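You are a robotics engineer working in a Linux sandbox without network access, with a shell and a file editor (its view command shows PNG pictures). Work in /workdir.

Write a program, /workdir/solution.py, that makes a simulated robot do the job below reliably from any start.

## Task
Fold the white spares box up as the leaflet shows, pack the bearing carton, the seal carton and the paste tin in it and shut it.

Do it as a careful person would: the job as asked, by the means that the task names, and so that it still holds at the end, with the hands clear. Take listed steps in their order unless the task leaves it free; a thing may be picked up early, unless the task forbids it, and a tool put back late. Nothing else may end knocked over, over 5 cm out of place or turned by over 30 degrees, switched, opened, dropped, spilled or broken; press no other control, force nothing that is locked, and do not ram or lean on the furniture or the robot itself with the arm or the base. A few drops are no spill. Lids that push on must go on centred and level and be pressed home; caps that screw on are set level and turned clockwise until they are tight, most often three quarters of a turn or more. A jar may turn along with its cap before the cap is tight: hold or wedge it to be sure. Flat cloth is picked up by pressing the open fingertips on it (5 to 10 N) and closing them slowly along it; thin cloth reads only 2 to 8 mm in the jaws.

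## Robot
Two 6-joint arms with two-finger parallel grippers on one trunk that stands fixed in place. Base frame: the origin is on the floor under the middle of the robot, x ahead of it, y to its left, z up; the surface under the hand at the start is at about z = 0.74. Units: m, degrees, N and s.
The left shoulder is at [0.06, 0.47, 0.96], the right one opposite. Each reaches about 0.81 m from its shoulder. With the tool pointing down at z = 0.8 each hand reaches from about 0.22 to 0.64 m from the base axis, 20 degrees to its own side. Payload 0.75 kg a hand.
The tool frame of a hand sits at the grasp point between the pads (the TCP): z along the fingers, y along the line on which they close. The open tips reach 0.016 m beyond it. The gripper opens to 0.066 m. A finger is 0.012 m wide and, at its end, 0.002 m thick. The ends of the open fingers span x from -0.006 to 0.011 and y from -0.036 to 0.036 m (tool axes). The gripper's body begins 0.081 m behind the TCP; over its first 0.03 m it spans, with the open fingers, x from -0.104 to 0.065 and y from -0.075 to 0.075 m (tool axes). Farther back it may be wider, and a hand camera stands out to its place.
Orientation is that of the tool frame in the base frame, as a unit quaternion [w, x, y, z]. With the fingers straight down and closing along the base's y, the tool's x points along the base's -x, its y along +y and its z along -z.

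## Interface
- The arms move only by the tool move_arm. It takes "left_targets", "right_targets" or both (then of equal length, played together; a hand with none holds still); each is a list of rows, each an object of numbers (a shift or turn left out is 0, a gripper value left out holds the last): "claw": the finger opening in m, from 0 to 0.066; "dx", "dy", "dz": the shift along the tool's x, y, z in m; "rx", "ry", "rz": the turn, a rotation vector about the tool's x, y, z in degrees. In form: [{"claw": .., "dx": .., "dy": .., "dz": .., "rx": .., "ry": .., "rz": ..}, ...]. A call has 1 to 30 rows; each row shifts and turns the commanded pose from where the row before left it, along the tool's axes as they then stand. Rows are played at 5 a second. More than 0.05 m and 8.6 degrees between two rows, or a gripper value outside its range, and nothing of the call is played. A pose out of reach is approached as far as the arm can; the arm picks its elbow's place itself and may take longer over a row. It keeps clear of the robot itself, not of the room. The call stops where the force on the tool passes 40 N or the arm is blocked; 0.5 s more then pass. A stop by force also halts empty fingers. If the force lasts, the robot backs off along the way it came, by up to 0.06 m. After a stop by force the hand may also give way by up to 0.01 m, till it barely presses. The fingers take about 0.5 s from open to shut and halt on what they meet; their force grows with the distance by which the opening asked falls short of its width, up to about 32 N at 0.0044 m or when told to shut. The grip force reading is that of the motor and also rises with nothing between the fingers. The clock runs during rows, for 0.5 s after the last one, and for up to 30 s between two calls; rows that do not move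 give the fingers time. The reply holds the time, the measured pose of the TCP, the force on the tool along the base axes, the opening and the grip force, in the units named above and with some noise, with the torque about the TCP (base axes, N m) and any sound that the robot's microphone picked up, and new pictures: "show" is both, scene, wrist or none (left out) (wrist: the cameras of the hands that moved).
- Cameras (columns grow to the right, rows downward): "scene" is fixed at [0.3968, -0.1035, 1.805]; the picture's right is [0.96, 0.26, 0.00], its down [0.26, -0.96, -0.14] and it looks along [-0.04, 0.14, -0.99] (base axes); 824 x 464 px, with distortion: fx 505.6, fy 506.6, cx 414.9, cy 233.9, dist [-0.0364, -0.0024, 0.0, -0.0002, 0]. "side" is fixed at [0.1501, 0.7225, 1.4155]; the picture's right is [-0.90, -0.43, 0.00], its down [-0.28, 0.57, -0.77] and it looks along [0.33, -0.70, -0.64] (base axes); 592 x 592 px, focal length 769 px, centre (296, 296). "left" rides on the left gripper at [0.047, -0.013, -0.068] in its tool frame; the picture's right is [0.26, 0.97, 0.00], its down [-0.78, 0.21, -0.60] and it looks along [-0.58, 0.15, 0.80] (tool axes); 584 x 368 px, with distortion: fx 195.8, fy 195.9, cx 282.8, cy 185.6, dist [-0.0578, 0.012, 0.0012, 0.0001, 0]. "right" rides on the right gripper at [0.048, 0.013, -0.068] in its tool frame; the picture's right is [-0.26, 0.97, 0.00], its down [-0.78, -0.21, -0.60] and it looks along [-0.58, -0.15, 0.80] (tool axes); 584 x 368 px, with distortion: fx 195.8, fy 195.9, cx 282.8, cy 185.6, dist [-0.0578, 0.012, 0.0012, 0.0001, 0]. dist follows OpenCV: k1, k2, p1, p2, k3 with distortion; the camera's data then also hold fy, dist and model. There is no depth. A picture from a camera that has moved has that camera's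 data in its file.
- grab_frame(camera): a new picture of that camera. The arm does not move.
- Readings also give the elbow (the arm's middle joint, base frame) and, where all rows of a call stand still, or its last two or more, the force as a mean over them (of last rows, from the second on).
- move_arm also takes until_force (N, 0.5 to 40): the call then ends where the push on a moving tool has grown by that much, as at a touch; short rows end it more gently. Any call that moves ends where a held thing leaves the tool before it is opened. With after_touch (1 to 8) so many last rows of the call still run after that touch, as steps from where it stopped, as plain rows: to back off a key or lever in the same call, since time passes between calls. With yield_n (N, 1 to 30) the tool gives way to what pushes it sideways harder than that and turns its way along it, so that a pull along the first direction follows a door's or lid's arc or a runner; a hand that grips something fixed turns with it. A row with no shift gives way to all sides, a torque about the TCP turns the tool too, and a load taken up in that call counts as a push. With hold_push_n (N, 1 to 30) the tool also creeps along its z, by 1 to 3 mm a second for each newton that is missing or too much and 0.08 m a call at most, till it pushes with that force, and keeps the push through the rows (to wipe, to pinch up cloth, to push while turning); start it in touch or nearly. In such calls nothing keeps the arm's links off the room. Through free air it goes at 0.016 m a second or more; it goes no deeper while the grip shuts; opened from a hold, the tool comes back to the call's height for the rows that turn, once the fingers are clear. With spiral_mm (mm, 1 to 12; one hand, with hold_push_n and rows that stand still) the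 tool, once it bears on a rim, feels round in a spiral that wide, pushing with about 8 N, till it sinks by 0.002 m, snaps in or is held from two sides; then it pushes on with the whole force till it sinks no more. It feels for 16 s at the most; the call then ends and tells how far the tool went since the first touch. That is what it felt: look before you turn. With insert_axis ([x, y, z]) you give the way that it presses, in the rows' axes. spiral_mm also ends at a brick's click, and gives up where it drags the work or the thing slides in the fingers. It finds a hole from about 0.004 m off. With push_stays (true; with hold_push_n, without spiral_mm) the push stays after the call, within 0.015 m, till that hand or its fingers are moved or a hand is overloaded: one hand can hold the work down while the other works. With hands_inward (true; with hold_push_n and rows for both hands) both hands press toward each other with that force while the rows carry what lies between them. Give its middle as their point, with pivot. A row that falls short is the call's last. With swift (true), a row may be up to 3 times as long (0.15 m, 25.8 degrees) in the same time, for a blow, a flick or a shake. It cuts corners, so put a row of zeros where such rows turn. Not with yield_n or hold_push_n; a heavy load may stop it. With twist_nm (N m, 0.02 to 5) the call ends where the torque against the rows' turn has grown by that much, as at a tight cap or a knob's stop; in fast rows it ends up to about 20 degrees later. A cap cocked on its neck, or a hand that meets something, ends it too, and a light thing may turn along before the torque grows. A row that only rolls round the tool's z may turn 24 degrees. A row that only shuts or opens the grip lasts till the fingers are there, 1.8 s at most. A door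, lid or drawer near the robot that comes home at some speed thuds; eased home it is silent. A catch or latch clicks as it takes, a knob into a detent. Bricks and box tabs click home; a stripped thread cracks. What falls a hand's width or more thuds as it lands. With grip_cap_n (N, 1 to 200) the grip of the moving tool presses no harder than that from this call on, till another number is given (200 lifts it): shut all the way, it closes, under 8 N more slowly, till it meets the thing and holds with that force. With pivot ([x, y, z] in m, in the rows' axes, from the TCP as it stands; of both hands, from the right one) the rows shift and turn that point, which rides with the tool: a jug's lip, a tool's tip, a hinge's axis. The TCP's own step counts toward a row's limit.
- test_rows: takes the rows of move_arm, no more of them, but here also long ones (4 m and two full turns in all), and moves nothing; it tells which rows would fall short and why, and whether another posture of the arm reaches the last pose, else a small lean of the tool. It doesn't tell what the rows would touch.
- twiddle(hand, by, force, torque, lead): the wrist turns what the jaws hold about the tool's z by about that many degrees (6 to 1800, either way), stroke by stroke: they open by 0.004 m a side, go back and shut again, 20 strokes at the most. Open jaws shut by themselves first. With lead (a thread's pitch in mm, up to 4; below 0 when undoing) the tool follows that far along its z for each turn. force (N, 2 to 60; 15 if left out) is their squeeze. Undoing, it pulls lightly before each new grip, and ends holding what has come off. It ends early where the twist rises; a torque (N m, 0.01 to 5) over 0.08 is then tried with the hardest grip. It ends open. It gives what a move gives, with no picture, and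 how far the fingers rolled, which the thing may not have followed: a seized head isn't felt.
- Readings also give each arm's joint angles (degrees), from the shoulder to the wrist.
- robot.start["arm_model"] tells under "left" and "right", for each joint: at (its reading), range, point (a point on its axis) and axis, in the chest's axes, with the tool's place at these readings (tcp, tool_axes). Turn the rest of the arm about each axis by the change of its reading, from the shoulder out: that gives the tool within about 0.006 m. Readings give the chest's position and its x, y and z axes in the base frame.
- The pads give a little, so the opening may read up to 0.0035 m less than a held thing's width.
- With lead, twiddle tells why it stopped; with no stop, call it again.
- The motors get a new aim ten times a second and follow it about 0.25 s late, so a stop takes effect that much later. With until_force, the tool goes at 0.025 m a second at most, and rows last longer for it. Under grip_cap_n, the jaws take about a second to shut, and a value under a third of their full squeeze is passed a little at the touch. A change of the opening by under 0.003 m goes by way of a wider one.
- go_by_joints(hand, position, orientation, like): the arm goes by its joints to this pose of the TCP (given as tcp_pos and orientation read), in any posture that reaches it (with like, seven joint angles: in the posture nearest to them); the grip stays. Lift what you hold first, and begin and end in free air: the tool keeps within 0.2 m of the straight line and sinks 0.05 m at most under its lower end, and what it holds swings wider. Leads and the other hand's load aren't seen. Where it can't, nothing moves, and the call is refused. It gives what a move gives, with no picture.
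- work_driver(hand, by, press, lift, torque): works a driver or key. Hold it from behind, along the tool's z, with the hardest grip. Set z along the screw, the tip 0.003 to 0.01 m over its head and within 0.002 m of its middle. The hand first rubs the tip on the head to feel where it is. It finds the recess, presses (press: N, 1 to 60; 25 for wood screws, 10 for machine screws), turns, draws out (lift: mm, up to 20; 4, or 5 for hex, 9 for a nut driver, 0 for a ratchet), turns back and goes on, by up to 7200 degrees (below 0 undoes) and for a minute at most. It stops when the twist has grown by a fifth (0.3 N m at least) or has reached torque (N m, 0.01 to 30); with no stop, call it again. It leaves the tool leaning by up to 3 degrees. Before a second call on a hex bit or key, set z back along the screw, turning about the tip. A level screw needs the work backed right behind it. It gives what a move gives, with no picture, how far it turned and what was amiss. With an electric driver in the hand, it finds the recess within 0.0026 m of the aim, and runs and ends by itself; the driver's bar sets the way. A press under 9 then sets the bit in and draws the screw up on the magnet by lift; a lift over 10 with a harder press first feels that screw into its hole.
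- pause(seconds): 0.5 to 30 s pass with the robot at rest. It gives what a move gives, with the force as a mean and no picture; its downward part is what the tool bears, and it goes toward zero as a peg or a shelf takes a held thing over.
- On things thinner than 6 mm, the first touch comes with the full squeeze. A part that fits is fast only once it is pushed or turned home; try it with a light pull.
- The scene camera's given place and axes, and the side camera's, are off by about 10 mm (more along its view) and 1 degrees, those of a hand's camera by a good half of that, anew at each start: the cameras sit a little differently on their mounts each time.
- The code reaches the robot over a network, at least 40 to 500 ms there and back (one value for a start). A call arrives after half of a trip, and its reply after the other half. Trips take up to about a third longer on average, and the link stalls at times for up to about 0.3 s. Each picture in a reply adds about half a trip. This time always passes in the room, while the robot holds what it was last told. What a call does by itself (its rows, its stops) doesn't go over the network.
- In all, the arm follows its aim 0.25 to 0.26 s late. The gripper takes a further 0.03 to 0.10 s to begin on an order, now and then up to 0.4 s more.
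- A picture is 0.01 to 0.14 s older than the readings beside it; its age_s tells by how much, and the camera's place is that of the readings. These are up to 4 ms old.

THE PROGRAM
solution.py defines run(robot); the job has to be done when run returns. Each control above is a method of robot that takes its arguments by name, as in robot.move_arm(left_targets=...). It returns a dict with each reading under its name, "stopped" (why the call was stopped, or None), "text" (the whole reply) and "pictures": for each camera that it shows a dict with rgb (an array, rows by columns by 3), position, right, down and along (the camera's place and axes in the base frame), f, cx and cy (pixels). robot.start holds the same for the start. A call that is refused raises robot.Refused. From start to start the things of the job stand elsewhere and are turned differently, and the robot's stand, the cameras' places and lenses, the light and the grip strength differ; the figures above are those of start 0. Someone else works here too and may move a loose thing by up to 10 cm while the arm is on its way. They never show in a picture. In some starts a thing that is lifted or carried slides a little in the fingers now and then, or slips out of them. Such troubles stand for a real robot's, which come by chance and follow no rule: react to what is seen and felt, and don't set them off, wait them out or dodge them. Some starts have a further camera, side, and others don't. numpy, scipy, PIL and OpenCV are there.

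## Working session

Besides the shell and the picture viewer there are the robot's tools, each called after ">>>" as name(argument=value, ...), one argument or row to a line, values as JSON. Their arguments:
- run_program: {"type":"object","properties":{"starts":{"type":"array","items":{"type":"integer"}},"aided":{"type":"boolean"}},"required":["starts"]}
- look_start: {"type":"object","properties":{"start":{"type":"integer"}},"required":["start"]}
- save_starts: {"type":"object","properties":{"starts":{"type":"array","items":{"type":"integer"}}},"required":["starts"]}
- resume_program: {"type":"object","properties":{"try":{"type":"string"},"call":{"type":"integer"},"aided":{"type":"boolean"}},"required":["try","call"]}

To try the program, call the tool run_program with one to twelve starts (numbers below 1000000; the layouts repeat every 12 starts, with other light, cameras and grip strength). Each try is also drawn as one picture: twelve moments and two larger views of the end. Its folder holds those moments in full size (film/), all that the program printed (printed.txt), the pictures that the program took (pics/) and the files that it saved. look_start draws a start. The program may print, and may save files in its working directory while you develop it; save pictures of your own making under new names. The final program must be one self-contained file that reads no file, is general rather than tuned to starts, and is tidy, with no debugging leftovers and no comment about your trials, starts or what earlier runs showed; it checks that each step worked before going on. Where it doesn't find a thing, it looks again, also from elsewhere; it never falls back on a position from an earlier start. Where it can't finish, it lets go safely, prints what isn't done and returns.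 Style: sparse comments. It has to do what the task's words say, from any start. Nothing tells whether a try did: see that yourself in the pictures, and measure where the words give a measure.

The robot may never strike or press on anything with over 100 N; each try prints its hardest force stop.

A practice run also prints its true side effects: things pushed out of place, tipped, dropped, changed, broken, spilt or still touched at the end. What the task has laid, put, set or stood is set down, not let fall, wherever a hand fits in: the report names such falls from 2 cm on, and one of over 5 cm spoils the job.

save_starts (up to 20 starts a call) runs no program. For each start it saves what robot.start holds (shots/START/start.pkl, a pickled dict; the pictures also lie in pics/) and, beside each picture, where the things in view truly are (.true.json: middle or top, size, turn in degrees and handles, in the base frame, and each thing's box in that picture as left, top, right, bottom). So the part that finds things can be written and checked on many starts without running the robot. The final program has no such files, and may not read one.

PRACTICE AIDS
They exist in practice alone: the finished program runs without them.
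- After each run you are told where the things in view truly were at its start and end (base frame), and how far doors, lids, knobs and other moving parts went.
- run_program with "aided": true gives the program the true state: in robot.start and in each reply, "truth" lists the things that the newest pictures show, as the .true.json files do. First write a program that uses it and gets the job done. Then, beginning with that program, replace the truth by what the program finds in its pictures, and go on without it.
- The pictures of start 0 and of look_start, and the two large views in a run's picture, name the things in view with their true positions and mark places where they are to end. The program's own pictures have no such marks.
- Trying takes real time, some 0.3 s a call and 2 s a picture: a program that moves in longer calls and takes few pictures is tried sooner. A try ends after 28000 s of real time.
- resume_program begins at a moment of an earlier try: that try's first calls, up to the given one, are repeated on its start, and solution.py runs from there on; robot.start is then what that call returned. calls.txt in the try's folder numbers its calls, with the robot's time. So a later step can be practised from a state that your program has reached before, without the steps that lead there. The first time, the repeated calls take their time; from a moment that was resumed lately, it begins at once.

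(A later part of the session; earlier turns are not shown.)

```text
truly, at the end (base frame, m): white spares box middle [0.425, -0.119, 0.741], turned 169.0 degrees; bearing carton middle [0.465, -0.103, 0.752], turned 169.0 degrees; white spares box inside top [0.424, -0.121, 0.743], turned 169.0 degrees; seal carton middle [0.388, -0.098, 0.752], turned 168.0 degrees; paste tin middle [0.42, -0.152, 0.752], turned 42.0 degrees; box leaflet middle [0.509, -0.553, 0.873], turned -132.0 degrees; white spares box back wall middle [0.409, -0.2, 0.767], turned to 87.8 degrees (shut 90.0, open 0.0); white spares box right back ear middle [0.353, -0.184, 0.767], turned to 90.9 degrees (shut 90.0, open 0.0); white spares box left back ear middle [0.467, -0.206, 0.767], turned to 90.7 degrees (shut 90.0, open 0.0); white spares box lid middle [0.423, -0.126, 0.79], turned to 94.1 degrees (shut 90.0, open 0.0); white spares box right lid wing middle [0.345, -0.108, 0.77], turned to 93.8 degrees (shut 90.0, open 0.0); white spares box right side middle [0.34, -0.103, 0.767], turned to 89.7 degrees (shut 90.0, open 0.0); white spares box left lid wing middle [0.502, -0.138, 0.77], turned to 96.3 degrees (shut 90.0, open 0.0); white spares box left side middle [0.51, -0.135, 0.767], turned to 89.7 degrees (shut 90.0, open 0.0)
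truly, parts that move: white spares box right front ear turns from 90 (shut) to 0 (open) degrees: -0 at the start, -71.7 to 165.2 on the way, 89.6 at the end; white spares box inner wall turns from 90 (shut) to 0 (open) degrees: -0 at the start, -0 to 123.4 on the way, 92.5 at the end; white spares box wall top turns from 90 (shut) to 0 (open) degrees: -0 at the start, -0.4 to 88.8 on the way, 86.7 at the end; white spares box front wall turns from 90 (shut) to 0 (open) degrees: -0 at the start, -4.7 to 91.1 on the way, 89.4 at the end; white spares box right side turns from 90 (shut) to 0 (open) degrees: 0 at the start, 0 to 160.2 on the way, 89.7 at the end; white spares box back wall turns from 90 (shut) to 0 (open) degrees: -0 at the start, -2.1 to 90.8 on the way, 87.8 at the end; white spares box left back ear turns from 90 (shut) to 0 (open) degrees: 0 at the start, -75 to 165.6 on the way, 90.7 at the end; white spares box left side turns from 90 (shut) to 0 (open) degrees: 0 at the start, 0 to 160.5 on the way, 89.7 at the end
DONE n=1328 t=2586 real=1988 cpu=117 Sn90 Sf90 Efn90 Eff90 Ebn91 Ebf91 F89 T87 I92 B88 L94 Wn94 Wf96 K86

start 143: the program ran to its end; ended at 2523 s after 1284 calls; force stops 0; side effects: none; picture: runs/057_start143/film.png
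truly, at the start (base frame, m): white spares box middle [0.415, -0.267, 0.741], turned 136.0 degrees; bearing carton middle [0.502, 0.026, 0.749], turned -152.0 degrees; white spares box inside top [0.414, -0.268, 0.743], turned 136.0 degrees; seal carton middle [0.371, -0.051, 0.749], turned -148.0 degrees; paste tin middle [0.639, -0.154, 0.749], turned 106.0 degrees; white spares box right front ear middle [0.41, -0.112, 0.741], turned to -0.0 degrees (shut 90.0, open 0.0); white spares box right side middle [0.335, -0.188, 0.741], turned to 0.0 degrees (shut 90.0, open 0.0); white spares box left back ear middle [0.42, -0.421, 0.741], turned to 0.0 degrees (shut 90.0, open 0.0); white spares box left side middle [0.495, -0.345, 0.741], turned to 0.0 degrees (shut 90.0, open 0.0); white spares box back wall middle [0.34, -0.343, 0.741], turned to -0.0 degrees (shut 90.0, open 0.0); box leaflet middle [0.644, -0.479, 0.873], turned -117.0 degrees; white spares box left lid wing middle [0.339, -0.49, 0.741], turned to 0.0 degrees (shut 90.0, open 0.0); white spares box lid middle [0.268, -0.416, 0.741], turned to 0.0 degrees (shut 90.0, open 0.0); white spares box right back ear middle [0.26, -0.265, 0.741], turned to 0.0 degrees (shut 90.0, open 0.0); white spares box front wall middle [0.49, -0.19, 0.741], turned to -0.0 degrees (shut 90.0, open 0.0); white spares box wall top middle [0.51, -0.17, 0.741], turned to -0.0 degrees (shut 90.0, open 0.0)
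truly, at the end (base frame, m): white spares box middle [0.426, -0.118, 0.741], turned 168.0 degrees; bearing carton middle [0.467, -0.107, 0.752], turned 167.0 degrees; white spares box inside top [0.425, -0.119, 0.743], turned 168.0 degrees; seal carton middle [0.398, -0.088, 0.752], turned 167.0 degrees; paste tin middle [0.419, -0.15, 0.752], turned -86.0 degrees; white spares box back wall middle [0.408, -0.198, 0.767], turned to 87.7 degrees (shut 90.0, open 0.0); box leaflet middle [0.644, -0.479, 0.873], turned -117.0 degrees; white spares box right back ear middle [0.353, -0.182, 0.766], turned to 89.5 degrees (shut 90.0, open 0.0); white spares box left back ear middle [0.466, -0.207, 0.767], turned to 89.6 degrees (shut 90.0, open 0.0); white spares box lid middle [0.424, -0.124, 0.789], turned to 94.8 degrees (shut 90.0, open 0.0); white spares box right lid wing middle [0.345, -0.104, 0.769], turned to 90.5 degrees (shut 90.0, open 0.0); white spares box right side middle [0.342, -0.099, 0.767], turned to 91.3 degrees (shut 90.0, open 0.0); white spares box left lid wing middle [0.504, -0.14, 0.769], turned to 91.6 degrees (shut 90.0, open 0.0); white spares box left side middle [0.51, -0.136, 0.767], turned to 89.7 degrees (shut 90.0, open 0.0)
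truly, parts that move: white spares box right front ear turns from 90 (shut) to 0 (open) degrees: -0 at the start, -60.5 to 165.6 on the way, 89.6 at the end; white spares box right side turns from 90 (shut) to 0 (open) degrees: 0 at the start, 0 to 158 on the way, 91.3 at the end; white spares box left back ear turns from 90 (shut) to 0 (open) degrees: 0 at the start, -77.4 to 167 on the way, 89.6 at the end; white spares box left side turns from 90 (shut) to 0 (open) degrees: 0 at the start, 0 to 160.9 on the way, 89.7 at the end; white spares box back wall turns from 90 (shut) to 0 (open) degrees: -0 at the start, -1.5 to 90.5 on the way, 87.7 at the end; white spares box left lid wing turns from 90 (shut) to 0 (open) degrees: 0 at the start, 0 to 169.9 on the way, 91.6 at the end; white spares box lid turns from 90 (shut) to 0 (open) degrees: 0 at the start, -0.4 to 94.8 on the way, 94.8 at the end; white spares box right back ear turns from 90 (shut) to 0 (open) degrees: 0 at the start, -68.4 to 164.2 on the way, 89.5 at the end
DONE n=1284 t=2522 real=1868 cpu=128 Sn91 Sf90 Efn90 Eff90 Ebn90 Ebf90 F90 T87 I92 B88 L95 Wn90 Wf92 K85

start 152: the program ran to its end; ended at 2345 s after 1299 calls; force stops 1, the hardest at 40 N; side effects: none; picture: runs/057_start152/film.png
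truly, at the start (base frame, m): white spares box middle [0.392, -0.271, 0.741], turned 146.0 degrees; bearing carton middle [0.469, 0.014, 0.749], turned -126.0 degrees; white spares box inside top [0.391, -0.273, 0.743], turned 146.0 degrees; seal carton middle [0.519, -0.046, 0.749], turned -6.0 degrees; paste tin middle [0.382, -0.023, 0.749], turned 176.0 degrees; box leaflet middle [0.504, -0.549, 0.873], turned -131.0 degrees; white spares box left side middle [0.485, -0.334, 0.741], turned to 0.0 degrees (shut 90.0, open 0.0); white spares box left back ear middle [0.425, -0.422, 0.741], turned to 0.0 degrees (shut 90.0, open 0.0); white spares box back wall middle [0.332, -0.36, 0.741], turned to -0.0 degrees (shut 90.0, open 0.0); white spares box left front ear middle [0.545, -0.245, 0.741], turned to -0.0 degrees (shut 90.0, open 0.0); white spares box front wall middle [0.452, -0.182, 0.741], turned to -0.0 degrees (shut 90.0, open 0.0); white spares box left lid wing middle [0.358, -0.504, 0.741], turned to 0.0 degrees (shut 90.0, open 0.0); white spares box wall top middle [0.468, -0.158, 0.741], turned to -0.0 degrees (shut 90.0, open 0.0); white spares box lid middle [0.275, -0.445, 0.741], turned to 0.0 degrees (shut 90.0, open 0.0); white spares box right side middle [0.299, -0.209, 0.741], turned to 0.0 degrees (shut 90.0, open 0.0); white spares box right front ear middle [0.359, -0.119, 0.741], turned to -0.0 degrees (shut 90.0, open 0.0)
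truly, at the end (base frame, m): white spares box middle [0.421, -0.096, 0.741], turned 170.0 degrees; bearing carton middle [0.46, -0.08, 0.752], turned 171.0 degrees; white spares box inside top [0.421, -0.097, 0.743], turned 170.0 degrees; seal carton middle [0.391, -0.071, 0.752], turned -11.0 degrees; paste tin middle [0.414, -0.128, 0.752], turned 106.0 degrees; box leaflet middle [0.507, -0.551, 0.873], turned -131.0 degrees; white spares box back wall middle [0.407, -0.177, 0.767], turned to 87.6 degrees (shut 90.0, open 0.0); white spares box right back ear middle [0.35, -0.163, 0.767], turned to 89.8 degrees (shut 90.0, open 0.0); white spares box left back ear middle [0.465, -0.183, 0.767], turned to 89.7 degrees (shut 90.0, open 0.0); white spares box lid middle [0.42, -0.103, 0.792], turned to 92.9 degrees (shut 90.0, open 0.0); white spares box right lid wing middle [0.34, -0.086, 0.772], turned to 90.8 degrees (shut 90.0, open 0.0)
truly, parts that move: white spares box left side turns from 90 (shut) to 0 (open) degrees: 0 at the start, 0 to 161.8 on the way, 89.6 at the end; white spares box left back ear turns from 90 (shut) to 0 (open) degrees: 0 at the start, -78.9 to 165.3 on the way, 89.7 at the end; white spares box back wall turns from 90 (shut) to 0 (open) degrees: -0 at the start, -1.3 to 90.5 on the way, 87.6 at the end; white spares box left front ear turns from 90 (shut) to 0 (open) degrees: -0 at the start, -78.9 to 164.4 on the way, 89.6 at the end; white spares box front wall turns from 90 (shut) to 0 (open) degrees: -0 at the start, -5.1 to 90.7 on the way, 89.5 at the end; white spares box left lid wing turns from 90 (shut) to 0 (open) degrees: 0 at the start, 0 to 171.2 on the way, 91.9 at the end; white spares box wall top turns from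 90 (shut) to 0 (open) degrees: -0 at the start, -0.1 to 94.1 on the way, 92.4 at the end; white spares box lid turns from 90 (shut) to 0 (open) degrees: 0 at the start, -0.3 to 92.9 on the way, 92.9 at the end
DONE n=1299 t=2344 real=1746 cpu=115 Sn90 Sf90 Efn90 Eff90 Ebn90 Ebf90 F90 T92 I87 B88 L93 Wn91 Wf92 K87

start 155: the program ran to its end; ended at 2073 s after 1105 calls; force stops 9, the hardest at 44 N; side effects: none; picture: runs/057_start155/film.png
truly, at the start (base frame, m): white spares box middle [0.415, -0.267, 0.741], turned 136.0 degrees; bearing carton middle [0.502, 0.026, 0.749], turned -152.0 degrees; white spares box inside top [0.414, -0.268, 0.743], turned 136.0 degrees; seal carton middle [0.371, -0.051, 0.749], turned -148.0 degrees; paste tin middle [0.639, -0.154, 0.749], turned 106.0 degrees; white spares box left back ear middle [0.42, -0.421, 0.741], turned to 0.0 degrees (shut 90.0, open 0.0); white spares box back wall middle [0.34, -0.343, 0.741], turned to -0.0 degrees (shut 90.0, open 0.0); white spares box left side middle [0.495, -0.345, 0.741], turned to 0.0 degrees (shut 90.0, open 0.0); white spares box left lid wing middle [0.339, -0.49, 0.741], turned to 0.0 degrees (shut 90.0, open 0.0); white spares box lid middle [0.268, -0.416, 0.741], turned to 0.0 degrees (shut 90.0, open 0.0); white spares box right back ear middle [0.26, -0.265, 0.741], turned to 0.0 degrees (shut 90.0, open 0.0); box leaflet middle [0.644, -0.479, 0.873], turned -117.0 degrees; white spares box right side middle [0.335, -0.188, 0.741], turned to 0.0 degrees (shut 90.0, open 0.0); white spares box right lid wing middle [0.194, -0.347, 0.741], turned to 0.0 degrees (shut 90.0, open 0.0); white spares box left front ear middle [0.57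, -0.269, 0.741], turned to -0.0 degrees (shut 90.0, open 0.0); white spares box front wall middle [0.49, -0.19, 0.741], turned to -0.0 degrees (shut 90.0, open 0.0)
truly, at the end (base frame, m): white spares box middle [0.444, -0.119, 0.742], turned 168.0 degrees; bearing carton middle [0.373, -0.601, 0.749], turned -122.0 degrees; white spares box inside top [0.443, -0.121, 0.743], turned 168.0 degrees; seal carton middle [0.391, -0.354, 0.752], turned -102.0 degrees; paste tin middle [0.639, -0.154, 0.749], turned 106.0 degrees; white spares box lid flap middle [0.381, -0.419, 0.747], turned to 14.9 degrees (shut 90.0, open 0.0); white spares box right lid wing middle [0.321, -0.311, 0.761], turned to 94.2 degrees (shut 90.0, open 0.0); white spares box lid middle [0.401, -0.324, 0.741], turned to 0.0 degrees (shut 90.0, open 0.0); white spares box left lid wing middle [0.479, -0.344, 0.761], turned to 94.8 degrees (shut 90.0, open 0.0); box leaflet middle [0.644, -0.479, 0.873], turned -117.0 degrees; white spares box right back ear middle [0.371, -0.184, 0.767], turned to 90.7 degrees (shut 90.0, open 0.0); white spares box back wall middle [0.422, -0.225, 0.742], turned to -0.0 degrees (shut 90.0, open 0.0); white spares box left back ear middle [0.485, -0.208, 0.767], turned to 89.9 degrees (shut 90.0, open 0.0); white spares box right side middle [0.358, -0.102, 0.767], turned to 89.1 degrees (shut 90.0, open 0.0); white spares box left side middle [0.529, -0.137, 0.767], turned to 89.1 degrees (shut 90.0, open 0.0)
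truly, parts that move: white spares box left back ear turns from 90 (shut) to 0 (open) degrees: 0 at the start, -78.5 to 165.1 on the way, 89.9 at the end; white spares box back wall turns from 90 (shut) to 0 (open) degrees: -0 at the start, -3.6 to 1.3 on the way, -0 at the end; white spares box left side turns from 90 (shut) to 0 (open) degrees: 0 at the start, 0 to 161.3 on the way, 89.1 at the end; white spares box left lid wing turns from 90 (shut) to 0 (open) degrees: 0 at the start, 0 to 169.5 on the way, 94.8 at the end; white spares box lid turns from 90 (shut) to 0 (open) degrees: 0 at the start, -1.9 to 0.3 on the way, 0 at the end; white spares box right back ear turns from 90 (shut) to 0 (open) degrees: 0 at the start, -68 to 164.8 on the way, 90.7 at the end; white spares box right side turns from 90 (shut) to 0 (open) degrees: 0 at the start, 0 to 157.9 on the way, 89.1 at the end; white spares box right lid wing turns from 90 (shut) to 0 (open) degrees: 0 at the start, 0 to 170.5 on the way, 94.2 at the end
FAILED fold_lid: the lid flap is not up (an arm was stopped in row 7 (right hand): the force on the tool passed its limit at 40 N) n=1105 t=2072 real=1523 cpu=90 Sn89 Sf89 Efn90 Eff90 Ebn91 Ebf90 F89 T88 I92 Wn94 Wf95 K15

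start 164: the program ran to its end; ended at 2712 s after 1391 calls; force stops 0; side effects: none; picture: runs/057_start164/film.png
truly, at the start (base frame, m): white spares box middle [0.392, -0.271, 0.741], turned 146.0 degrees; bearing carton middle [0.469, 0.014, 0.749], turned -126.0 degrees; white spares box inside top [0.391, -0.273, 0.743], turned 146.0 degrees; seal carton middle [0.519, -0.046, 0.749], turned -6.0 degrees; paste tin middle [0.382, -0.023, 0.749], turned 176.0 degrees; white spares box back wall middle [0.332, -0.36, 0.741], turned to -0.0 degrees (shut 90.0, open 0.0); white spares box right side middle [0.299, -0.209, 0.741], turned to 0.0 degrees (shut 90.0, open 0.0); white spares box right back ear middle [0.24, -0.297, 0.741], turned to 0.0 degrees (shut 90.0, open 0.0); white spares box left side middle [0.485, -0.334, 0.741], turned to 0.0 degrees (shut 90.0, open 0.0); white spares box front wall middle [0.452, -0.182, 0.741], turned to -0.0 degrees (shut 90.0, open 0.0); white spares box right front ear middle [0.359, -0.119, 0.741], turned to -0.0 degrees (shut 90.0, open 0.0); white spares box left back ear middle [0.425, -0.422, 0.741], turned to 0.0 degrees (shut 90.0, open 0.0); white spares box wall top middle [0.468, -0.158, 0.741], turned to -0.0 degrees (shut 90.0, open 0.0); white spares box lid middle [0.275, -0.445, 0.741], turned to 0.0 degrees (shut 90.0, open 0.0); white spares box left front ear middle [0.545, -0.245, 0.741], turned to -0.0 degrees (shut 90.0, open 0.0); white spares box inner wall middle [0.484, -0.135, 0.741], turned to -0.0 degrees (shut 90.0, open 0.0)
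truly, at the end (base frame, m): white spares box middle [0.43, -0.126, 0.741], turned 168.0 degrees; bearing carton middle [0.401, -0.097, 0.752], turned 167.0 degrees; white spares box inside top [0.43, -0.128, 0.743], turned 168.0 degrees; seal carton middle [0.469, -0.117, 0.752], turned -12.0 degrees; paste tin middle [0.423, -0.157, 0.752], turned -16.0 degrees; white spares box lid flap middle [0.391, -0.313, 0.912], turned to 67.4 degrees (shut 90.0, open 0.0); white spares box right lid wing middle [0.32, -0.257, 0.842], turned to 93.3 degrees (shut 90.0, open 0.0); box leaflet middle [0.508, -0.552, 0.873], turned -131.0 degrees; white spares box lid middle [0.396, -0.289, 0.829], turned to 35.2 degrees (shut 90.0, open 0.0); white spares box left lid wing middle [0.479, -0.29, 0.842], turned to 92.0 degrees (shut 90.0, open 0.0); push cap middle [-0.081, -0.704, 0.746], turned -135.0 degrees
truly, parts that move: white spares box back wall turns from 90 (shut) to 0 (open) degrees: -0 at the start, -1.4 to 90.5 on the way, 24.9 at the end; white spares box right side turns from 90 (shut) to 0 (open) degrees: 0 at the start, 0 to 157.9 on the way, 89.6 at the end; white spares box right back ear turns from 90 (shut) to 0 (open) degrees: 0 at the start, -68.2 to 165.7 on the way, 90.5 at the end; white spares box left side turns from 90 (shut) to 0 (open) degrees: 0 at the start, 0 to 162 on the way, 90.2 at the end; white spares box front wall turns from 90 (shut) to 0 (open) degrees: -0 at the start, -3.5 to 90.6 on the way, 89.5 at the end; white spares box right front ear turns from 90 (shut) to 0 (open) degrees: -0 at the start, -60.8 to 165.6 on the way, 89.6 at the end; white spares box left back ear turns from 90 (shut) to 0 (open) degrees: 0 at the start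, -78.9 to 166.2 on the way, 90 at the end; white spares box wall top turns from 90 (shut) to 0 (open) degrees: -0 at the start, -0.6 to 97.7 on the way, 93.4 at the end
FAILED close: the box cannot be made out n=1391 t=2712 real=2038 cpu=164 Sn90 Sf90 Efn90 Eff90 Ebn90 Ebf90 F90 T93 I86 B25 L35 Wn93 Wf92 K67
```

```bash
cd /workdir; cat runs/057_start131/log.txt | cut -c1-220 | head -120
```

```text
## survey t=0 
11 bearing carton 0.87 528,9,209; 
11 seal carton 0.91 397,-67,213; 
11 paste tin 0.90 661,-172,0; r 7 0.77 0,0,0; 
61 bearing carton 0.87 499,23,209 err -2,-1,0; 
61 seal carton 0.91 368,-52,213 err -1,-1,1; 
61 paste tin 0.90 632,-157,0 err -4,0,0; (ck 62) 
## fold_sides t=110 
65 bearing carton 0.87 499,23,209 err -1,-1,0; 
65 bearing carton R 499,23,209 384,-598,239 32 20: 
70 bearing carton 0.82 501,23,209 err 0,-1,0;  o33 e1,1,-1 F18 | 
   [79] stopped in row 4 (right hand): the held thing left the tool

80 TROUBLE a spare is in the way (an arm was stopped in row 4 (right hand): the held thing left the tool) 0.00 ; => 411,-268,-45  0.12/0   !!TRUE 218,300,26  => 411,-268,-45  0.13/0   !!TRUE 218,300,26  => 411,-268,-45  
FAILED fold_sides: the box cannot be made out n=107 t=226 real=180 cpu=16 
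```

```bash
cd /workdir && cat src/j_job.py
```

```text
# ---------------------------------------------------------------- the job

# For each step: where the box lies best for the arms (x, y, yaw) and how far from there will do,
# between the arms or, where the table doesn't reach there, before the right one.
BENCHES = ({'sides': ((.405, -.035, 3), (.035, .05, 16)), 'ears': ((.382, -.025, 3), (.016, .022, 9)),
            'front': ((.405, -.025, 3), (.022, .022, 8)), 'wing+': ((.42, -.035, 2), (.045, .05, 12)),
            'wing-': ((.425, -.03, 8), (.03, .05, 7)), 'lid': ((.415, -.02, 1), (.025, .035, 7))},
           {'sides': ((.38, -.16, -26), (.025, .025, 8)), 'ears': ((.375, -.175, -26), (.016, .016, 6)),
            'front': ((.376, -.16, -29), (.018, .022, 5)), 'wing+': ((.41, -.14, -15), (.045, .05, 14)),
            'wing-': ((.425, -.13, -10), (.03, .04, 7)), 'lid': ((.42, -.125, -11), (.022, .025, 5))})
RADIANS = np.array([1, 1, np.pi / 180])
FINGER_ROOM = {'sides': list(product((-150, 150), range(-60, 61, 30))), 'ears': [(0, 0)],
               'front': [(x, 215) for x in range(-50, 51, 25)],
               'wing+': [(140, -230), (140, -200)], 'wing-': [(-140, -230), (-140, -200)],
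               'lid': [(0, -345), (0, -375)]}
MUST_BEAR = [(-70, -60), (-70, 40), (70, 60), (0, 145), (-70, -260)]
VIEWS = {'left': [(0, 120, 130, 10, 0, -50), (90, 110, 50, 15, 40, 0), (-70, 110, 60, 20, -50, -90),
                  (-60, -60, 50, 40, 0, -130), (80, -60, 50, 40, 0, 30), (60, 60, 70, 30, -30, 100),
                  (-30, 150, 40, 5, 0, 40)],
         'right': [(0, -150, 130, 10, 0, -50), (90, -260, 50, 15, 40, 0), (-70, -250, 60, 20, -50, -90),
                   (-60, 60, 50, 40, 0, -130), (80, 60, 50, 40, 0, 30), (80, -110, 60, 25, -40, 100),
                   (-60, -110, 40, 5, 0, 40)]}


def flat(points):
    return np.pad(points, ((0, 0), (0, 1))) * MM


class Job(Packer):
    def __init__(self, robot):
        super().__init__(robot)
        self.items, self.wanted, self.angles = spares(), None, {}
        self.firm, self.presses_since_rolling = False, 0

    def look_around(self):
        """The scene camera's pictures, first with both arms out of the way, and a picture from each hand."""
        for arm in self.arms:
            self.jump(arm, withdrawn(arm.hand))
            arm.at_rest = True
        scenes, others = [], []
        for arm in self.arms:
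            self.jump(arm, lookout(arm.hand))
            scenes.append(self.look('scene'))
            others.append(self.look(arm.hand))
            self.jump(arm, withdrawn(arm.hand))
        return [self.look('scene')] + scenes, others

    def sight_blank(self):
        for _ in range(2):
            scenes, others = self.look_around()
            for picture in scenes + others:
                self.place = fit_blank(scenes[0], fit_blank(picture, find_blank(picture)))
                if align(scenes[0], self.place) > .4:
                    self.scene_pose = scenes[0].pose
                    return scenes
        raise Failed('the flat box is nowhere to be seen')

    def survey(self):
        self.take_stock(self.sight_blank())
        for arm in self.arms:
            if norm(self.place[:2] - shoulder(arm.hand)[:2]) < .72:
                self.calibrate(arm)
        self.anchor()
        self.take_stock(self.look_around()[0])
        for item in self.items:
            if item.place is None:
                self.find(item)
                self.table.forget(item)
        self.benches = min(BENCHES, key=lambda benches: norm(benches['sides'][0][:2] - self.place[:2]))

    def take_stock(self, scenes):
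        for picture in scenes:
            picture.pose = self.scene_pose
        self.table = Tabletop(scenes, self.place)
        for item in self.items:
            if any(self.spot(item, picture, self.place, .6) for picture in scenes):
                self.table.forget(item)

    def anchor(self):
        """Shifts the frame that the scene camera set so that it agrees with the arms."""
        bases = [arm.errors[9:11] for arm in self.arms if arm.ready]
        shift = np.mean(bases, 0)
        for xy in bases + [self.place[:2], self.scene_pose[:2, 3]]:
            xy -= shift

    def calibrate(self, arm):
        for _ in range(3):
            views = self.study(arm)
            self.park(arm)
            place, share = find_box(self.scene(), self.place, self.angles)
            self.trace('cal', None, '%s %d' % (arm.hand[0], views), share, place - self.place)
            if share > .5 and not near(place, self.place, .007):
                self.place, _ = measure([self.scene()], place, self.angles, 'floor')
            elif views >= 4:
                arm.ready = True
                return
            arm.errors = np.zeros(21)
            arm.step = Step(arm.tip, WIDE)
        raise Failed(f'the {arm.hand} hand cannot see the blank well enough')

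    def study(self, arm):
        """Learns from views of the blank where the fingertips and the hand's camera truly are."""
        B, s = on_table(self.place), SIDE[arm.hand]
        lying = np.all([m * EDGE_POINTS[:, 0] < .087 for m, name in zip((-1, 1), SIDES) if self.rest(name) > 2]
                      + [EDGE_POINTS[:, 2] > 0], 0) | (EDGE_POINTS[:, 1] < -.138)
        points, along = carry(B, EDGE_POINTS[lying]), EDGE_ALONG[lying] @ B[:3, :3].T
        card = [(T, half + .02) for T, half in self.card()]
        views, finger_views = [], []
        for x, y, z, lean, skew, roll in VIEWS[arm.hand]:
            plans = []
            for more, inward, up, over in product(range(lean, 51, 5), (1, .6, .2), (0, 25, 50), (0, 100, 200)):
                p = carry(B, np.array([x * inward, y - s * over, z + up]) * MM)
                step = Step(pose(aim(bearing(arm, p) + s * skew, more, s * (roll + skew)), p), WIDE)
                plans.append(Plan(more - 30 * inward + up + over, [step]))
            for plan in self.rank(arm, plans, card, card)[:1]:
                self.travel(arm, plan.steps[0])
                self.move(arm, plan.steps * 2)
                picture = self.look(arm.hand)
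                if arm.mount is None:
                    arm.mount = inv(forward(arm.hand, arm.q) @ TIP) @ picture.given
                learn(arm, picture, points, along, views, finger_views)
        return len(views)

    def rim(self):
        frames = folded((0, 0, 0), self.angles)
        outlines = [carry(frames[name], flat(outline)) for name, (*_, outline) in PANELS.items()]
        return np.concatenate([np.linspace(o, np.roll(o, 1, 0), 4, endpoint=False).reshape(-1, 3)
                               for o in outlines]) * [1, 1, 0]

    def in_the_way(self, points):
        """For each spare, whether it is too near to any of the points (second last axis)."""
        loose = [[] if item.place is None or item.packed else [item.block()] for item in self.items]
        return np.array([distance(points + .005 * UP, blocks).min(-1) < .014 for blocks in loose])

    def best_place(self, bench, act=None):
        """Near the bench, with the box well on the table and clear of all that stands there."""
        (x, y, yaw), slack = self.benches[bench]
        offsets = np.array(list(product(np.arange(-.06, .061, .01), np.arange(-.06, .061, .01), range(-15, 16, 3))))
        places = (offsets + [x, y, yaw]) * RADIANS
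        frames = np.array([on_table(p) for p in places])

        def spread(points):
            return points @ np.swapaxes(frames[:, :3, :3], 1, 2) + frames[:, None, :3, 3]

        around = spread(np.r_[self.rim(), flat(FINGER_ROOM[bench])])
        cost = (((offsets / slack) ** 2).sum(1) + .4 * self.in_the_way(around).sum(0)
                + (np.maximum(0, .012 - self.table.inside(spread(flat(MUST_BEAR))).min(1)) / .008) ** 2
                + (np.maximum(0, .012 - self.table.clear(around).min(1)) / .005) ** 2)
        tried = []
        for k in np.argsort(cost):
            if len(tried) < 60 and all(norm((offsets[k] - other) / [.018, .018, 5]) > 1 for other in tried):
                if act is None or all(self.feasible(act, places[k] + [u, v, 0])
                                      for u, v in product((-.005, .005), repeat=2)):
                    return places[k]
                tried.append(offsets[k])
        raise Failed('there is no place where the arms can get at the box')

    def feasible(self, act, place):
        was, self.place, self.rehearsing = self.place, place, True
        try:
            act()
        except (Rehearsed, OutOfReach) as outcome:
            return isinstance(outcome, Rehearsed)
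        finally:
            self.place, self.rehearsing, self.wanted = was, False, None

    def clear_away(self, item, way, points):
        used = np.any([covered(cells(blank_outline(p))) for p in (*way, self.benches['sides'][0] * RADIANS)], 0)
        for bench, (place, _) in self.benches.items():
            place = place * RADIANS
            used |= covered(cells(carry(on_table(place), TRAY_AND_LID)))
            points = np.r_[points, carry(on_table(place), flat(FINGER_ROOM[bench]))]
        used[tuple(np.int32(cells(points) + .5).T[::-1])] = True
        self.find(item)
        self.put_aside(item, used, self.benches['lid'][0] * RADIANS)

    def achieve(self, what, done, act, part='floor', bench=None, tries=4):
        """Acts and looks, again and again, till a step is done."""
        why, awkward = '', None
        for _ in range(tries):
            if done():
                return
            if bench:
                self.bring(bench, awkward)
            try:
                act()
            except OutOfReach as trouble:
                why, awkward = f' ({trouble})', act
                self.trace('see', None, 'TROUBLE ' + what + why, 0)
            except Stopped as trouble:
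                why = f' ({trouble})'
                self.trace('see', None, 'TROUBLE ' + what + why, 0)
                self.back_off()
            self.check(part)
        if not done():
            raise Failed(what + why)

    def see_to(self, what, wanting, act, bench=None):
        self.achieve(what, lambda: not wanting(), lambda: self.handle_one(wanting(), act), bench=bench, tries=12)

    def check(self, part):
        for _ in range(2):
            try:
                return self.locate(part)
            except Stopped:
                self.back_off()
        self.locate(part)

    def bring(self, bench, act=None):
        """Slides the box to its bench, or near there to where an awkward step can be done, and clears the way first."""
        place, within = self.best_place(bench, act), (.006, .006, 2) if act else self.benches[bench][1]

        def there():
            return norm((self.place - place) / RADIANS / within, np.inf) < 1 or (act and self.feasible(act, self.place))

        way = np.linspace(self.place, self.place if there() else place, 16)
        points = np.concatenate([carry(on_table(p), self.rim()) for p in way[2:]]
                                + [carry(on_table(way[-1]), flat(FINGER_ROOM[bench]))])
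        self.see_to('a spare is in the way', lambda: list(compress(self.items, self.in_the_way(points))),
                    lambda item: self.clear_away(item, way, points))
        if not there():
            name = max(SIDES, key=self.rest) if max(map(self.rest, SIDES)) > 8 else SIDES[int(self.place[0] < .38)]
            self.achieve('no side is up',
                         lambda: self.rest(name) > 52 or self.feasible(lambda: self.slide(place), self.place),
                         lambda: self.raise_side(name), name, tries=10)
            self.achieve('the box is not within reach', there, lambda: self.slide(place), name)

    def raise_side(self, name):
        (self.stroke if self.rest(name) > 11 and self.feasible(lambda: self.stroke(name), self.place)
         else self.pinch)(name)

    def fold_sides(self):
        self.bring('sides')
        if not all(arm.ready for arm in self.arms):
            for arm in self.arms:
                self.calibrate(arm)
        for name in SIDES[::-1]:
            self.achieve('a side is flat', lambda: self.rest(name) > 11, lambda: self.pinch(name), name, 'sides', 8)
            self.achieve('a side is not up', lambda: self.rest(name) > 82, lambda: self.stroke(name), name, 'sides', 6)

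    def fold_ears(self):
        for name in ('front ear+', 'front ear-', 'back ear+', 'back ear-'):
            self.check(name)
            self.achieve('an ear is not in', lambda: self.rest(name) > (80 if 'front' in name else 87),
                         lambda: self.fold_ear(name), name, 'ears', 7)

    def fold_front(self):
        self.achieve('the inner wall is flat', lambda: self.rest('inner') > 3.5,
                     lambda: self.pinch('inner'), 'inner', 'ears', 9)
        self.achieve('the front wall is not locked',
                     lambda: self.rest('front') > 84 and self.clicks + self.presses_since_rolling > 1,
                     self.lock_front, 'front', 'front', 7)

    def fold_lid(self):
        for name in ('wing+', 'wing-'):
            self.achieve('a lid wing is not up', lambda: self.rest(name) > 91, lambda: self.pinch(name), name, name, 14)
        self.achieve('the lid flap is not up', lambda: self.rest('tuck') > 55,
                     lambda: self.pinch('tuck', 124), 'tuck', 'lid', 10)
        self.bring('lid')
        for item in self.items[::-1]:
            with suppress(Failed):
                self.achieve('a spare is far off', lambda: self.handy(item, item.place), lambda: self.fetch(item), tries=2)
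        self.achieve('the lid is flat', lambda: self.lid_slope() > 10, self.lift_lid, 'lid', 'lid')
        self.achieve('the back wall is flat', lambda: self.lid_slope() > 60, self.raise_back, 'lid', 'lid')
        self.check('front')
        self.fold_front()

    def pack_all(self):
        self.see_to('a spare is not packed', lambda: [item for item in self.items[::-1] if not item.packed], self.pack,
                    'lid')

    def close(self):
        self.achieve('the lid is not shut', lambda: self.rest('back') > 76 and self.lid_slope() > 174, self.shut, 'lid',
                     'lid')


def run(robot):
    job = Job(robot)
    steps = {'finding the things': job.survey, 'folding the sides up': job.fold_sides,
             'turning the ears in': job.fold_ears,
             'locking the front wall': job.fold_front, 'folding the lid': job.fold_lid,
             'packing the spares': job.pack_all,
             'shutting the box': job.close}
    for k, step in enumerate(steps.values()):
        try:
            step()
        except (Failed, robot.Refused, ValueError, cv2.error) as trouble:
            job.leave()
            print(f'Not done: {", ".join(list(steps)[k:])}. Reason: {trouble}.')
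            return
```

```bash
cd /workdir && cat src/h_pack.py src/ee_watch.py
```

```text
# ---------------------------------------------------------------- the spares

BERTHS = np.array([(0, -36, 0), (-35, 19, 0), (37, 21, 0)]) * MM
TRAY_AND_LID = np.array([(-90, -370, 0), (90, -370, 0), (90, 100, 0), (-90, 100, 0)]) * MM
BEYOND_LID = np.array([(-900, -900, 0), (900, -900, 0), (900, -330, 0), (-900, -330, 0)]) * MM


def height(plan):
    return np.ptp([step.pose[2, 3] for step in plan.steps])


class Packer(Closer):
    def in_box(self, place):
        x, y, _ = carry(inv(on_table(self.place)), np.r_[place[:2], TABLE]) / MM
        return abs(x) < 75 and -70 < y < 65

    def stretch(self, place):
        return min(norm(place[:2] - shoulder(arm.hand)[:2]) for arm in self.arms if arm.ready)

    def spot(self, item, picture, middle, reach):
        def convincing(least):
            expected = item.place is not None and norm((place - item.place)[:2]) < .008
            return score > least - .2 * expected

        score, place = item.sight(picture, self.table, middle, reach, on_card=False)
        card = np.float32(blank_outline(self.place)[:, :2])
        if cv2.pointPolygonTest(card, tuple(map(float, middle[:2])), True) > -reach:
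            other, there = item.sight(picture, self.table, middle, reach, on_card=True)
            if other > score:
                score, place = other, there
        self.trace('see', None, item.name, score, place)
        seen = convincing(.62 if reach > .04 else .55)
        if not seen and item.carried and reach < .2:
            score, place = item.sight_underside(picture, middle, reach)
            self.trace('see', None, item.name, -score, place)
            seen = convincing(.75)
        if seen:
            item.place, item.packed = place, self.in_box(place)
        return seen

    def find(self, item):
        """Looks for a spare where it was last seen, then all over the table."""
        def close_look(place, reach):
            try:
                return self.spot(item, self.view(np.r_[place[:2], TABLE + .02], far=.17 + reach), place, reach)
            except OutOfReach:
                return False

        if item.place is not None and (self.rehearsing or close_look(item.place, .11)):
            return
        self.withdraw()
        if self.spot(item, self.scene(), self.place, .6) and close_look(item.place, .05):
            return
        for y in (0, .3, .15, -.2, -.45):
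            for x in (-.08, .12):
                if close_look(carry(on_table(self.place), [x, y, 0]), .13) and close_look(item.place, .04):
                    return
        item.place = None
        raise Failed(f'the {item.name} is nowhere to be seen')

    def way_to_take(self, item, goals, level, **angles):
        """The steps, if there are any, from the best grasp to the best of the goals (x, y, yaw, cost)."""
        def grasps(lean):
            for more, roll, play in product(range(0, 360, 20 if item.is_round else 90), (0, 180), (.022, .012)):
                R, width = aim(np.degrees(item.place[2]) + more, lean, roll), item.size[0 if more % 180 else 1]
                tip = np.r_[item.place[:2] + .007 * R[:2, 2],
                            TABLE + CARD * item.packed + .0035 + .005 * heading(lean)[1]]
                yield Plan(.3 * lean - 900 * play + 30 * (width > item.size[1]),
                           [Step(pose(R, tip), min(WIDE, width + play))], width)

        found, card, self.wanted = [], self.card(**angles), item
        walls = [s for s in card if s[0][2, 3] > TABLE + CARD]
        for arm in self.arms:
            plans = []
            for lean in range(0, 49, 8) if arm.ready else ():
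                for grasp, (*goal, cost) in product(self.rank(arm, list(grasps(lean)), card, walls)[:4], goals):
                    T = pose(p=level * UP) @ on_table(goal) @ inv(on_table(item.place)) @ grasp.steps[0].pose
                    plans.append(Plan(grasp.cost + cost + abs(wrap(goal[2] - item.place[2])),
                                      [Step(T, min(WIDE, grasp.detail + .011))], (grasp, np.array(goal))))
            found += self.rank(arm, plans, card, walls)[:30:6]
        blocks, self.wanted = [(T, half + .007) for T, half in self.room()] + walls, None
        for plan in sorted(found, key=lambda p: p.cost):
            grasp, goal = plan.detail
            way = self.route(plan.arm, item, grasp.steps[0], plan.steps[0], blocks)
            if way:
                return plan._replace(steps=grasp.steps + way + plan.steps, detail=(grasp.detail, goal))

    def route(self, arm, item, start, end, blocks):
        """Steps that carry a spare across, round what is tall and no higher than they have to."""
        foot = carry(inv(start.pose) @ on_table(item.place), item.foot())
        a, b, chord = arm.joints(start.pose), arm.joints(end.pose), (end.pose - start.pose)[:3, 3]
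        heights, best = np.arange(.01, .25, .01), (np.inf, None)
        for bulge, early in product((0, .07, -.07, .14, -.14, .21, -.21), (0, .3, -.3)):
            shares = np.linspace(0, 1, int(max((norm(chord) + 2 * abs(bulge)) / .012, np.abs(b - a).max() / .12)) + 2)
            aside = bulge * unit(np.cross(chord, UP) + 1e-9)
            way = np.array([pose(arm.true(a + (s + early * arc) * (b - a))[:3, :3],
                                 start.pose[:3, 3] + s * chord + arc * aside)
                            for s, arc in zip(shares, np.sin(np.pi * shares))])
            spheres = balls(arm, way, np.full(len(way), end.claw - .011))[1]
            feet = np.array([carry(T, foot) for T in way])
            tight = np.array([np.minimum((distance(spheres + h * UP, blocks) - RADII).min(1) + .012,
                                         distance(feet + h * UP, blocks).min(1)) < .014 for h in heights])
            lifts = maximum_filter1d(np.maximum((tight.T * heights).max(1) + .01, .02), 5)
            if lifts.max() < best[0] and not tight[-1].any():
                steps = [Step(T, 0.).raised(lift) for T, lift in zip(way, lifts)]
                beyond, off = sum(not arm.reaches(s.pose) for s in steps), sum(self.table.inside(way[:, :3, 3]) < .02)
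                if beyond < 4:
                    best = min(best, (lifts.max() + .02 * (beyond + off), steps), key=lambda b: b[0])
            if best[0] < .085:
                break
        return best[1]

    def take(self, item, plan):
        arm, (grasp, *way, end), (width, goal), self.wanted = plan.arm, plan.steps, plan.detail, item
        self.trace(item.name, arm, item.place * [1000, 1000, 57.3], goal * [1000, 1000, 57.3], np.degrees(np.arccos(-grasp.pose[2, 2])), 1000 * height(plan))
        self.park(self.other(arm))
        self.travel(arm, grasp.raised(.035))
        was = item.place
        if not self.spot(item, self.glance(arm), was, .03) or norm((item.place - was)[:2]) > .008 or (
                not item.is_round and abs(np.sin(item.place[2] - was[2])) > .15):
            raise Stopped(f'the {item.name} is not where it was')
        grasp = grasp.shifted(np.r_[(item.place - was)[:2], 0])
        self.track(arm, [grasp])
        self.grip(arm, 0., grip_cap_n=200)
        self.trace(item.name, arm)
        if abs(arm.opening - width + .001) > .005:
            raise Stopped(f'the {item.name} is not in the fingers')
        self.carrying, item.carried = arm, True
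        try:
            self.move(arm, way, pace=.009)
            if arm.opening < width - .008:
                raise Stopped(f'the {item.name} slipped out')
            self.track(arm, [end.opened(0.).raised(-.001)], pace=.005)
        except Stopped:
            item.place = np.r_[arm.tip[:2, 3], 0]
            raise
        self.trace(item.name, arm)
        self.carrying, self.wanted, item.place = None, None, goal
        self.grip(arm, end.claw)
        self.move(arm, [end.raised(.08)], pace=.008)
        self.find(item)

    def put_aside(self, item, used, box, suits=lambda goal: True):
        """Sets a spare down off the used part of the table, at best within easy reach and not behind the lid."""
        spots = np.array([(x, y, TABLE + .01) for x, y in product(XS[::4], YS[::4])
                          if x > .25 and self.stretch((x, y)) < .69])
        others = [i.block() for i in self.items if i is not item and i.place is not None]
        room = np.min([read_map(away_from(used), spots) - norm(item.ring()[0]) - .018, self.table.inside(spots) - .04,
                       self.table.clear(spots) - .04, distance(spots, others + self.table.boards) - .045], 0)
        cost = (30 * norm(spots[:, :2] - item.place[:2], axis=1) + 600 * np.maximum(0, .025 - room)
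                + 100 * np.maximum(0, -.15 - carry(inv(on_table(box)), spots)[:, 1]) + 40 * (np.abs(spots[:, 1]) > .65)
                + [200 * max(0, abs(self.stretch(spot) - .42) - .12) for spot in spots])
        free = [k for k in np.argsort(cost) if room[k] > 0][:400]
        for first in range(0, len(free), 16):
            goals = [(*spots[k, :2], item.place[2] + yaw, cost[k]) for k in free[first:first + 16]
                     for yaw in np.radians(range(0, 360, 30))]
            plan = self.way_to_take(item, goals, 0)
            if plan and suits(plan.detail[1]):
                return self.take(item, plan)
        raise OutOfReach(f'no arm can move the {item.name}')

    def fetch(self, item):
        self.find(item)
        box, beyond = (covered(cells(carry(on_table(self.place), corners))) for corners in (TRAY_AND_LID, BEYOND_LID))
        self.put_aside(item, box | beyond, self.place, lambda goal: self.handy(item, goal))

    def berths(self, item):
        others = [i.block() for i in self.items if i is not item and i.packed]
        goals = [(x + u, y + v, self.place[2] + np.radians(yaw), np.hypot(u, v) / MM + 25 * k)
                 for k, (x, y, _) in enumerate(carry(on_table(self.place), BERTHS))
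                 for u, v in product((-.005, 0, .005), repeat=2)
                 for yaw in range(0, 360, 30 if item.is_round else 90)]
        return [goal for goal in goals if distance(carry(on_table(goal), item.foot()) + .01 * UP, others).min() > .004]

    def handy(self, item, place):
        """Whether a spare can be packed from there once the lid stands up."""
        was, item.place = item.place, place
        plans = (self.way_to_take(item, self.berths(item), CARD, back=back, lid=36) for back in (46, 30))
        handy = place is not None and self.stretch(place) < .66 and all(p and height(p) < .13 for p in plans)
        item.place = was
        return handy

    def pack(self, item):
        self.find(item)
        if not item.packed:
            plan = self.way_to_take(item, self.berths(item), CARD)
            self.take(item, plan) if plan else self.fetch(item)

    def handle_one(self, items, act):
        """Acts on the first of these spares that can be got at, since one may bar the way to another."""
        for item in items[:-1]:
            with suppress(OutOfReach):
                return act(item)
        act(items[-1])


# ---------------------------------------------------------------- watching

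def near(a, b, within):
    return norm((a - b) * [1, 1, .15]) < within


class Watcher(Planner):
    def view(self, point, across=np.zeros(3), far=.19, earlier=()):
        """A picture of a point, if possible at right angles to `across` and from elsewhere than the earlier ones."""
        found, card = [], self.card()
        for arm in (a for a in self.arms if a.ready):
            plans, eye = [], arm.eye()[:3, 3]
            ray = unit([.018, 0, 0] - eye)
            for lean, skew, roll, more in product(range(0, 41, 10), (-40, 0, 40), (0, -90, 90), (0, .04, .09)):
                R = aim(bearing(arm, point) + skew, lean, roll)
                sight = R @ ray
                cost = (.3 * lean + .03 * (abs(skew) + abs(roll)) + 250 * more
                        + 50 * (sight @ across + .2 * norm(across)) ** 2
                        + 60 * max(0, sight[2] + .7) + 6 * arm.at_rest + 20 * norm(point - shoulder(arm.hand))
                        + sum(80 * max(0, sight @ unit(point - p.pose[:3, 3]) - .6) for p in earlier))
                plans.append(Plan(cost, [Step(pose(R, point - R @ eye - (far + more) * sight), WIDE)]))
            found += self.rank(arm, plans, card, [(T, half + .025) for T, half in card])[:1]
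        if not found:
            raise OutOfReach('no hand camera can get near enough')
        plan = min(found, key=lambda p: p.cost)
        self.park(self.other(plan.arm))
        self.travel(plan.arm, plan.steps[0])
        return self.glance(plan.arm)

    def spheres(self, *arms):
        return np.concatenate([np.c_[balls(arm, arm.tip, arm.opening)[1], RADII] for arm in arms])

    def shot(self, camera, *placing):
        picture = self.look(camera).place(*placing)
        picture.tell_card(self.table, self.place)
        return picture

    def glance(self, arm):
        self.play({arm: [arm.step]})
        hiding = np.r_[self.spheres(self.other(arm)), self.spheres(arm)[:FINGERS]]
        return self.shot(arm.hand, arm.tip @ arm.eye(), (.006, .002), hiding)

    def scene(self):
        return self.shot('scene', self.scene_pose, (.0005, .0005), self.spheres(*self.arms))

    def locate(self, part):
        """Finds out where the box is now and how far this part of it is folded."""
        pictures = []
        for attempt in range(3):
            T = folded(self.place, self.angles)[part]
            middle = carry(T, np.r_[np.mean(PANELS[part][3], 0) * MM, 0])
            with suppress(OutOfReach):
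                if part in ('floor', 'lid', 'front'):
                    pictures.append(self.view(middle, far=.26, earlier=pictures))
                else:
                    pictures.append(self.view(middle, T[:3, 2], earlier=pictures))
            for arm in self.arms:
                self.park(arm)
            if attempt:
                self.withdraw()
            whole, points = self.measure([self.scene()] + pictures, part)
            if whole > .55 and points > 8:
                return
        if whole < .4:
            raise Failed('the box cannot be made out')

    def measure(self, pictures, part):
        """Tells how well the box's silhouette matches, and how many points of the part's outline were found."""
        place, angles = measure(pictures, self.place, self.angles, part)
        _, whole = seek_place(pictures[0], place, angles, .003, [0])
        share, sought = share_found(pictures, place, angles, family(part))
        if whole > .4:
            self.place, self.angles = place, angles
        return whole, share * sought * (share > .4)

    def stayed(self, picture):
        place, _ = fit_box([picture], self.place, self.angles, NAMED, {}, (8, 4, 2))
        if share_found([picture], place, self.angles, NAMED)[0] > .6 and near(place, self.place, .005):
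            return True
        place, share = find_box(self.scene(), self.place, self.angles)
        return share < .5 or near(place, self.place, .009)

    def peek(self, arm):
        if not self.stayed(self.glance(arm)):
            raise Stopped('the box is not where it was')
```

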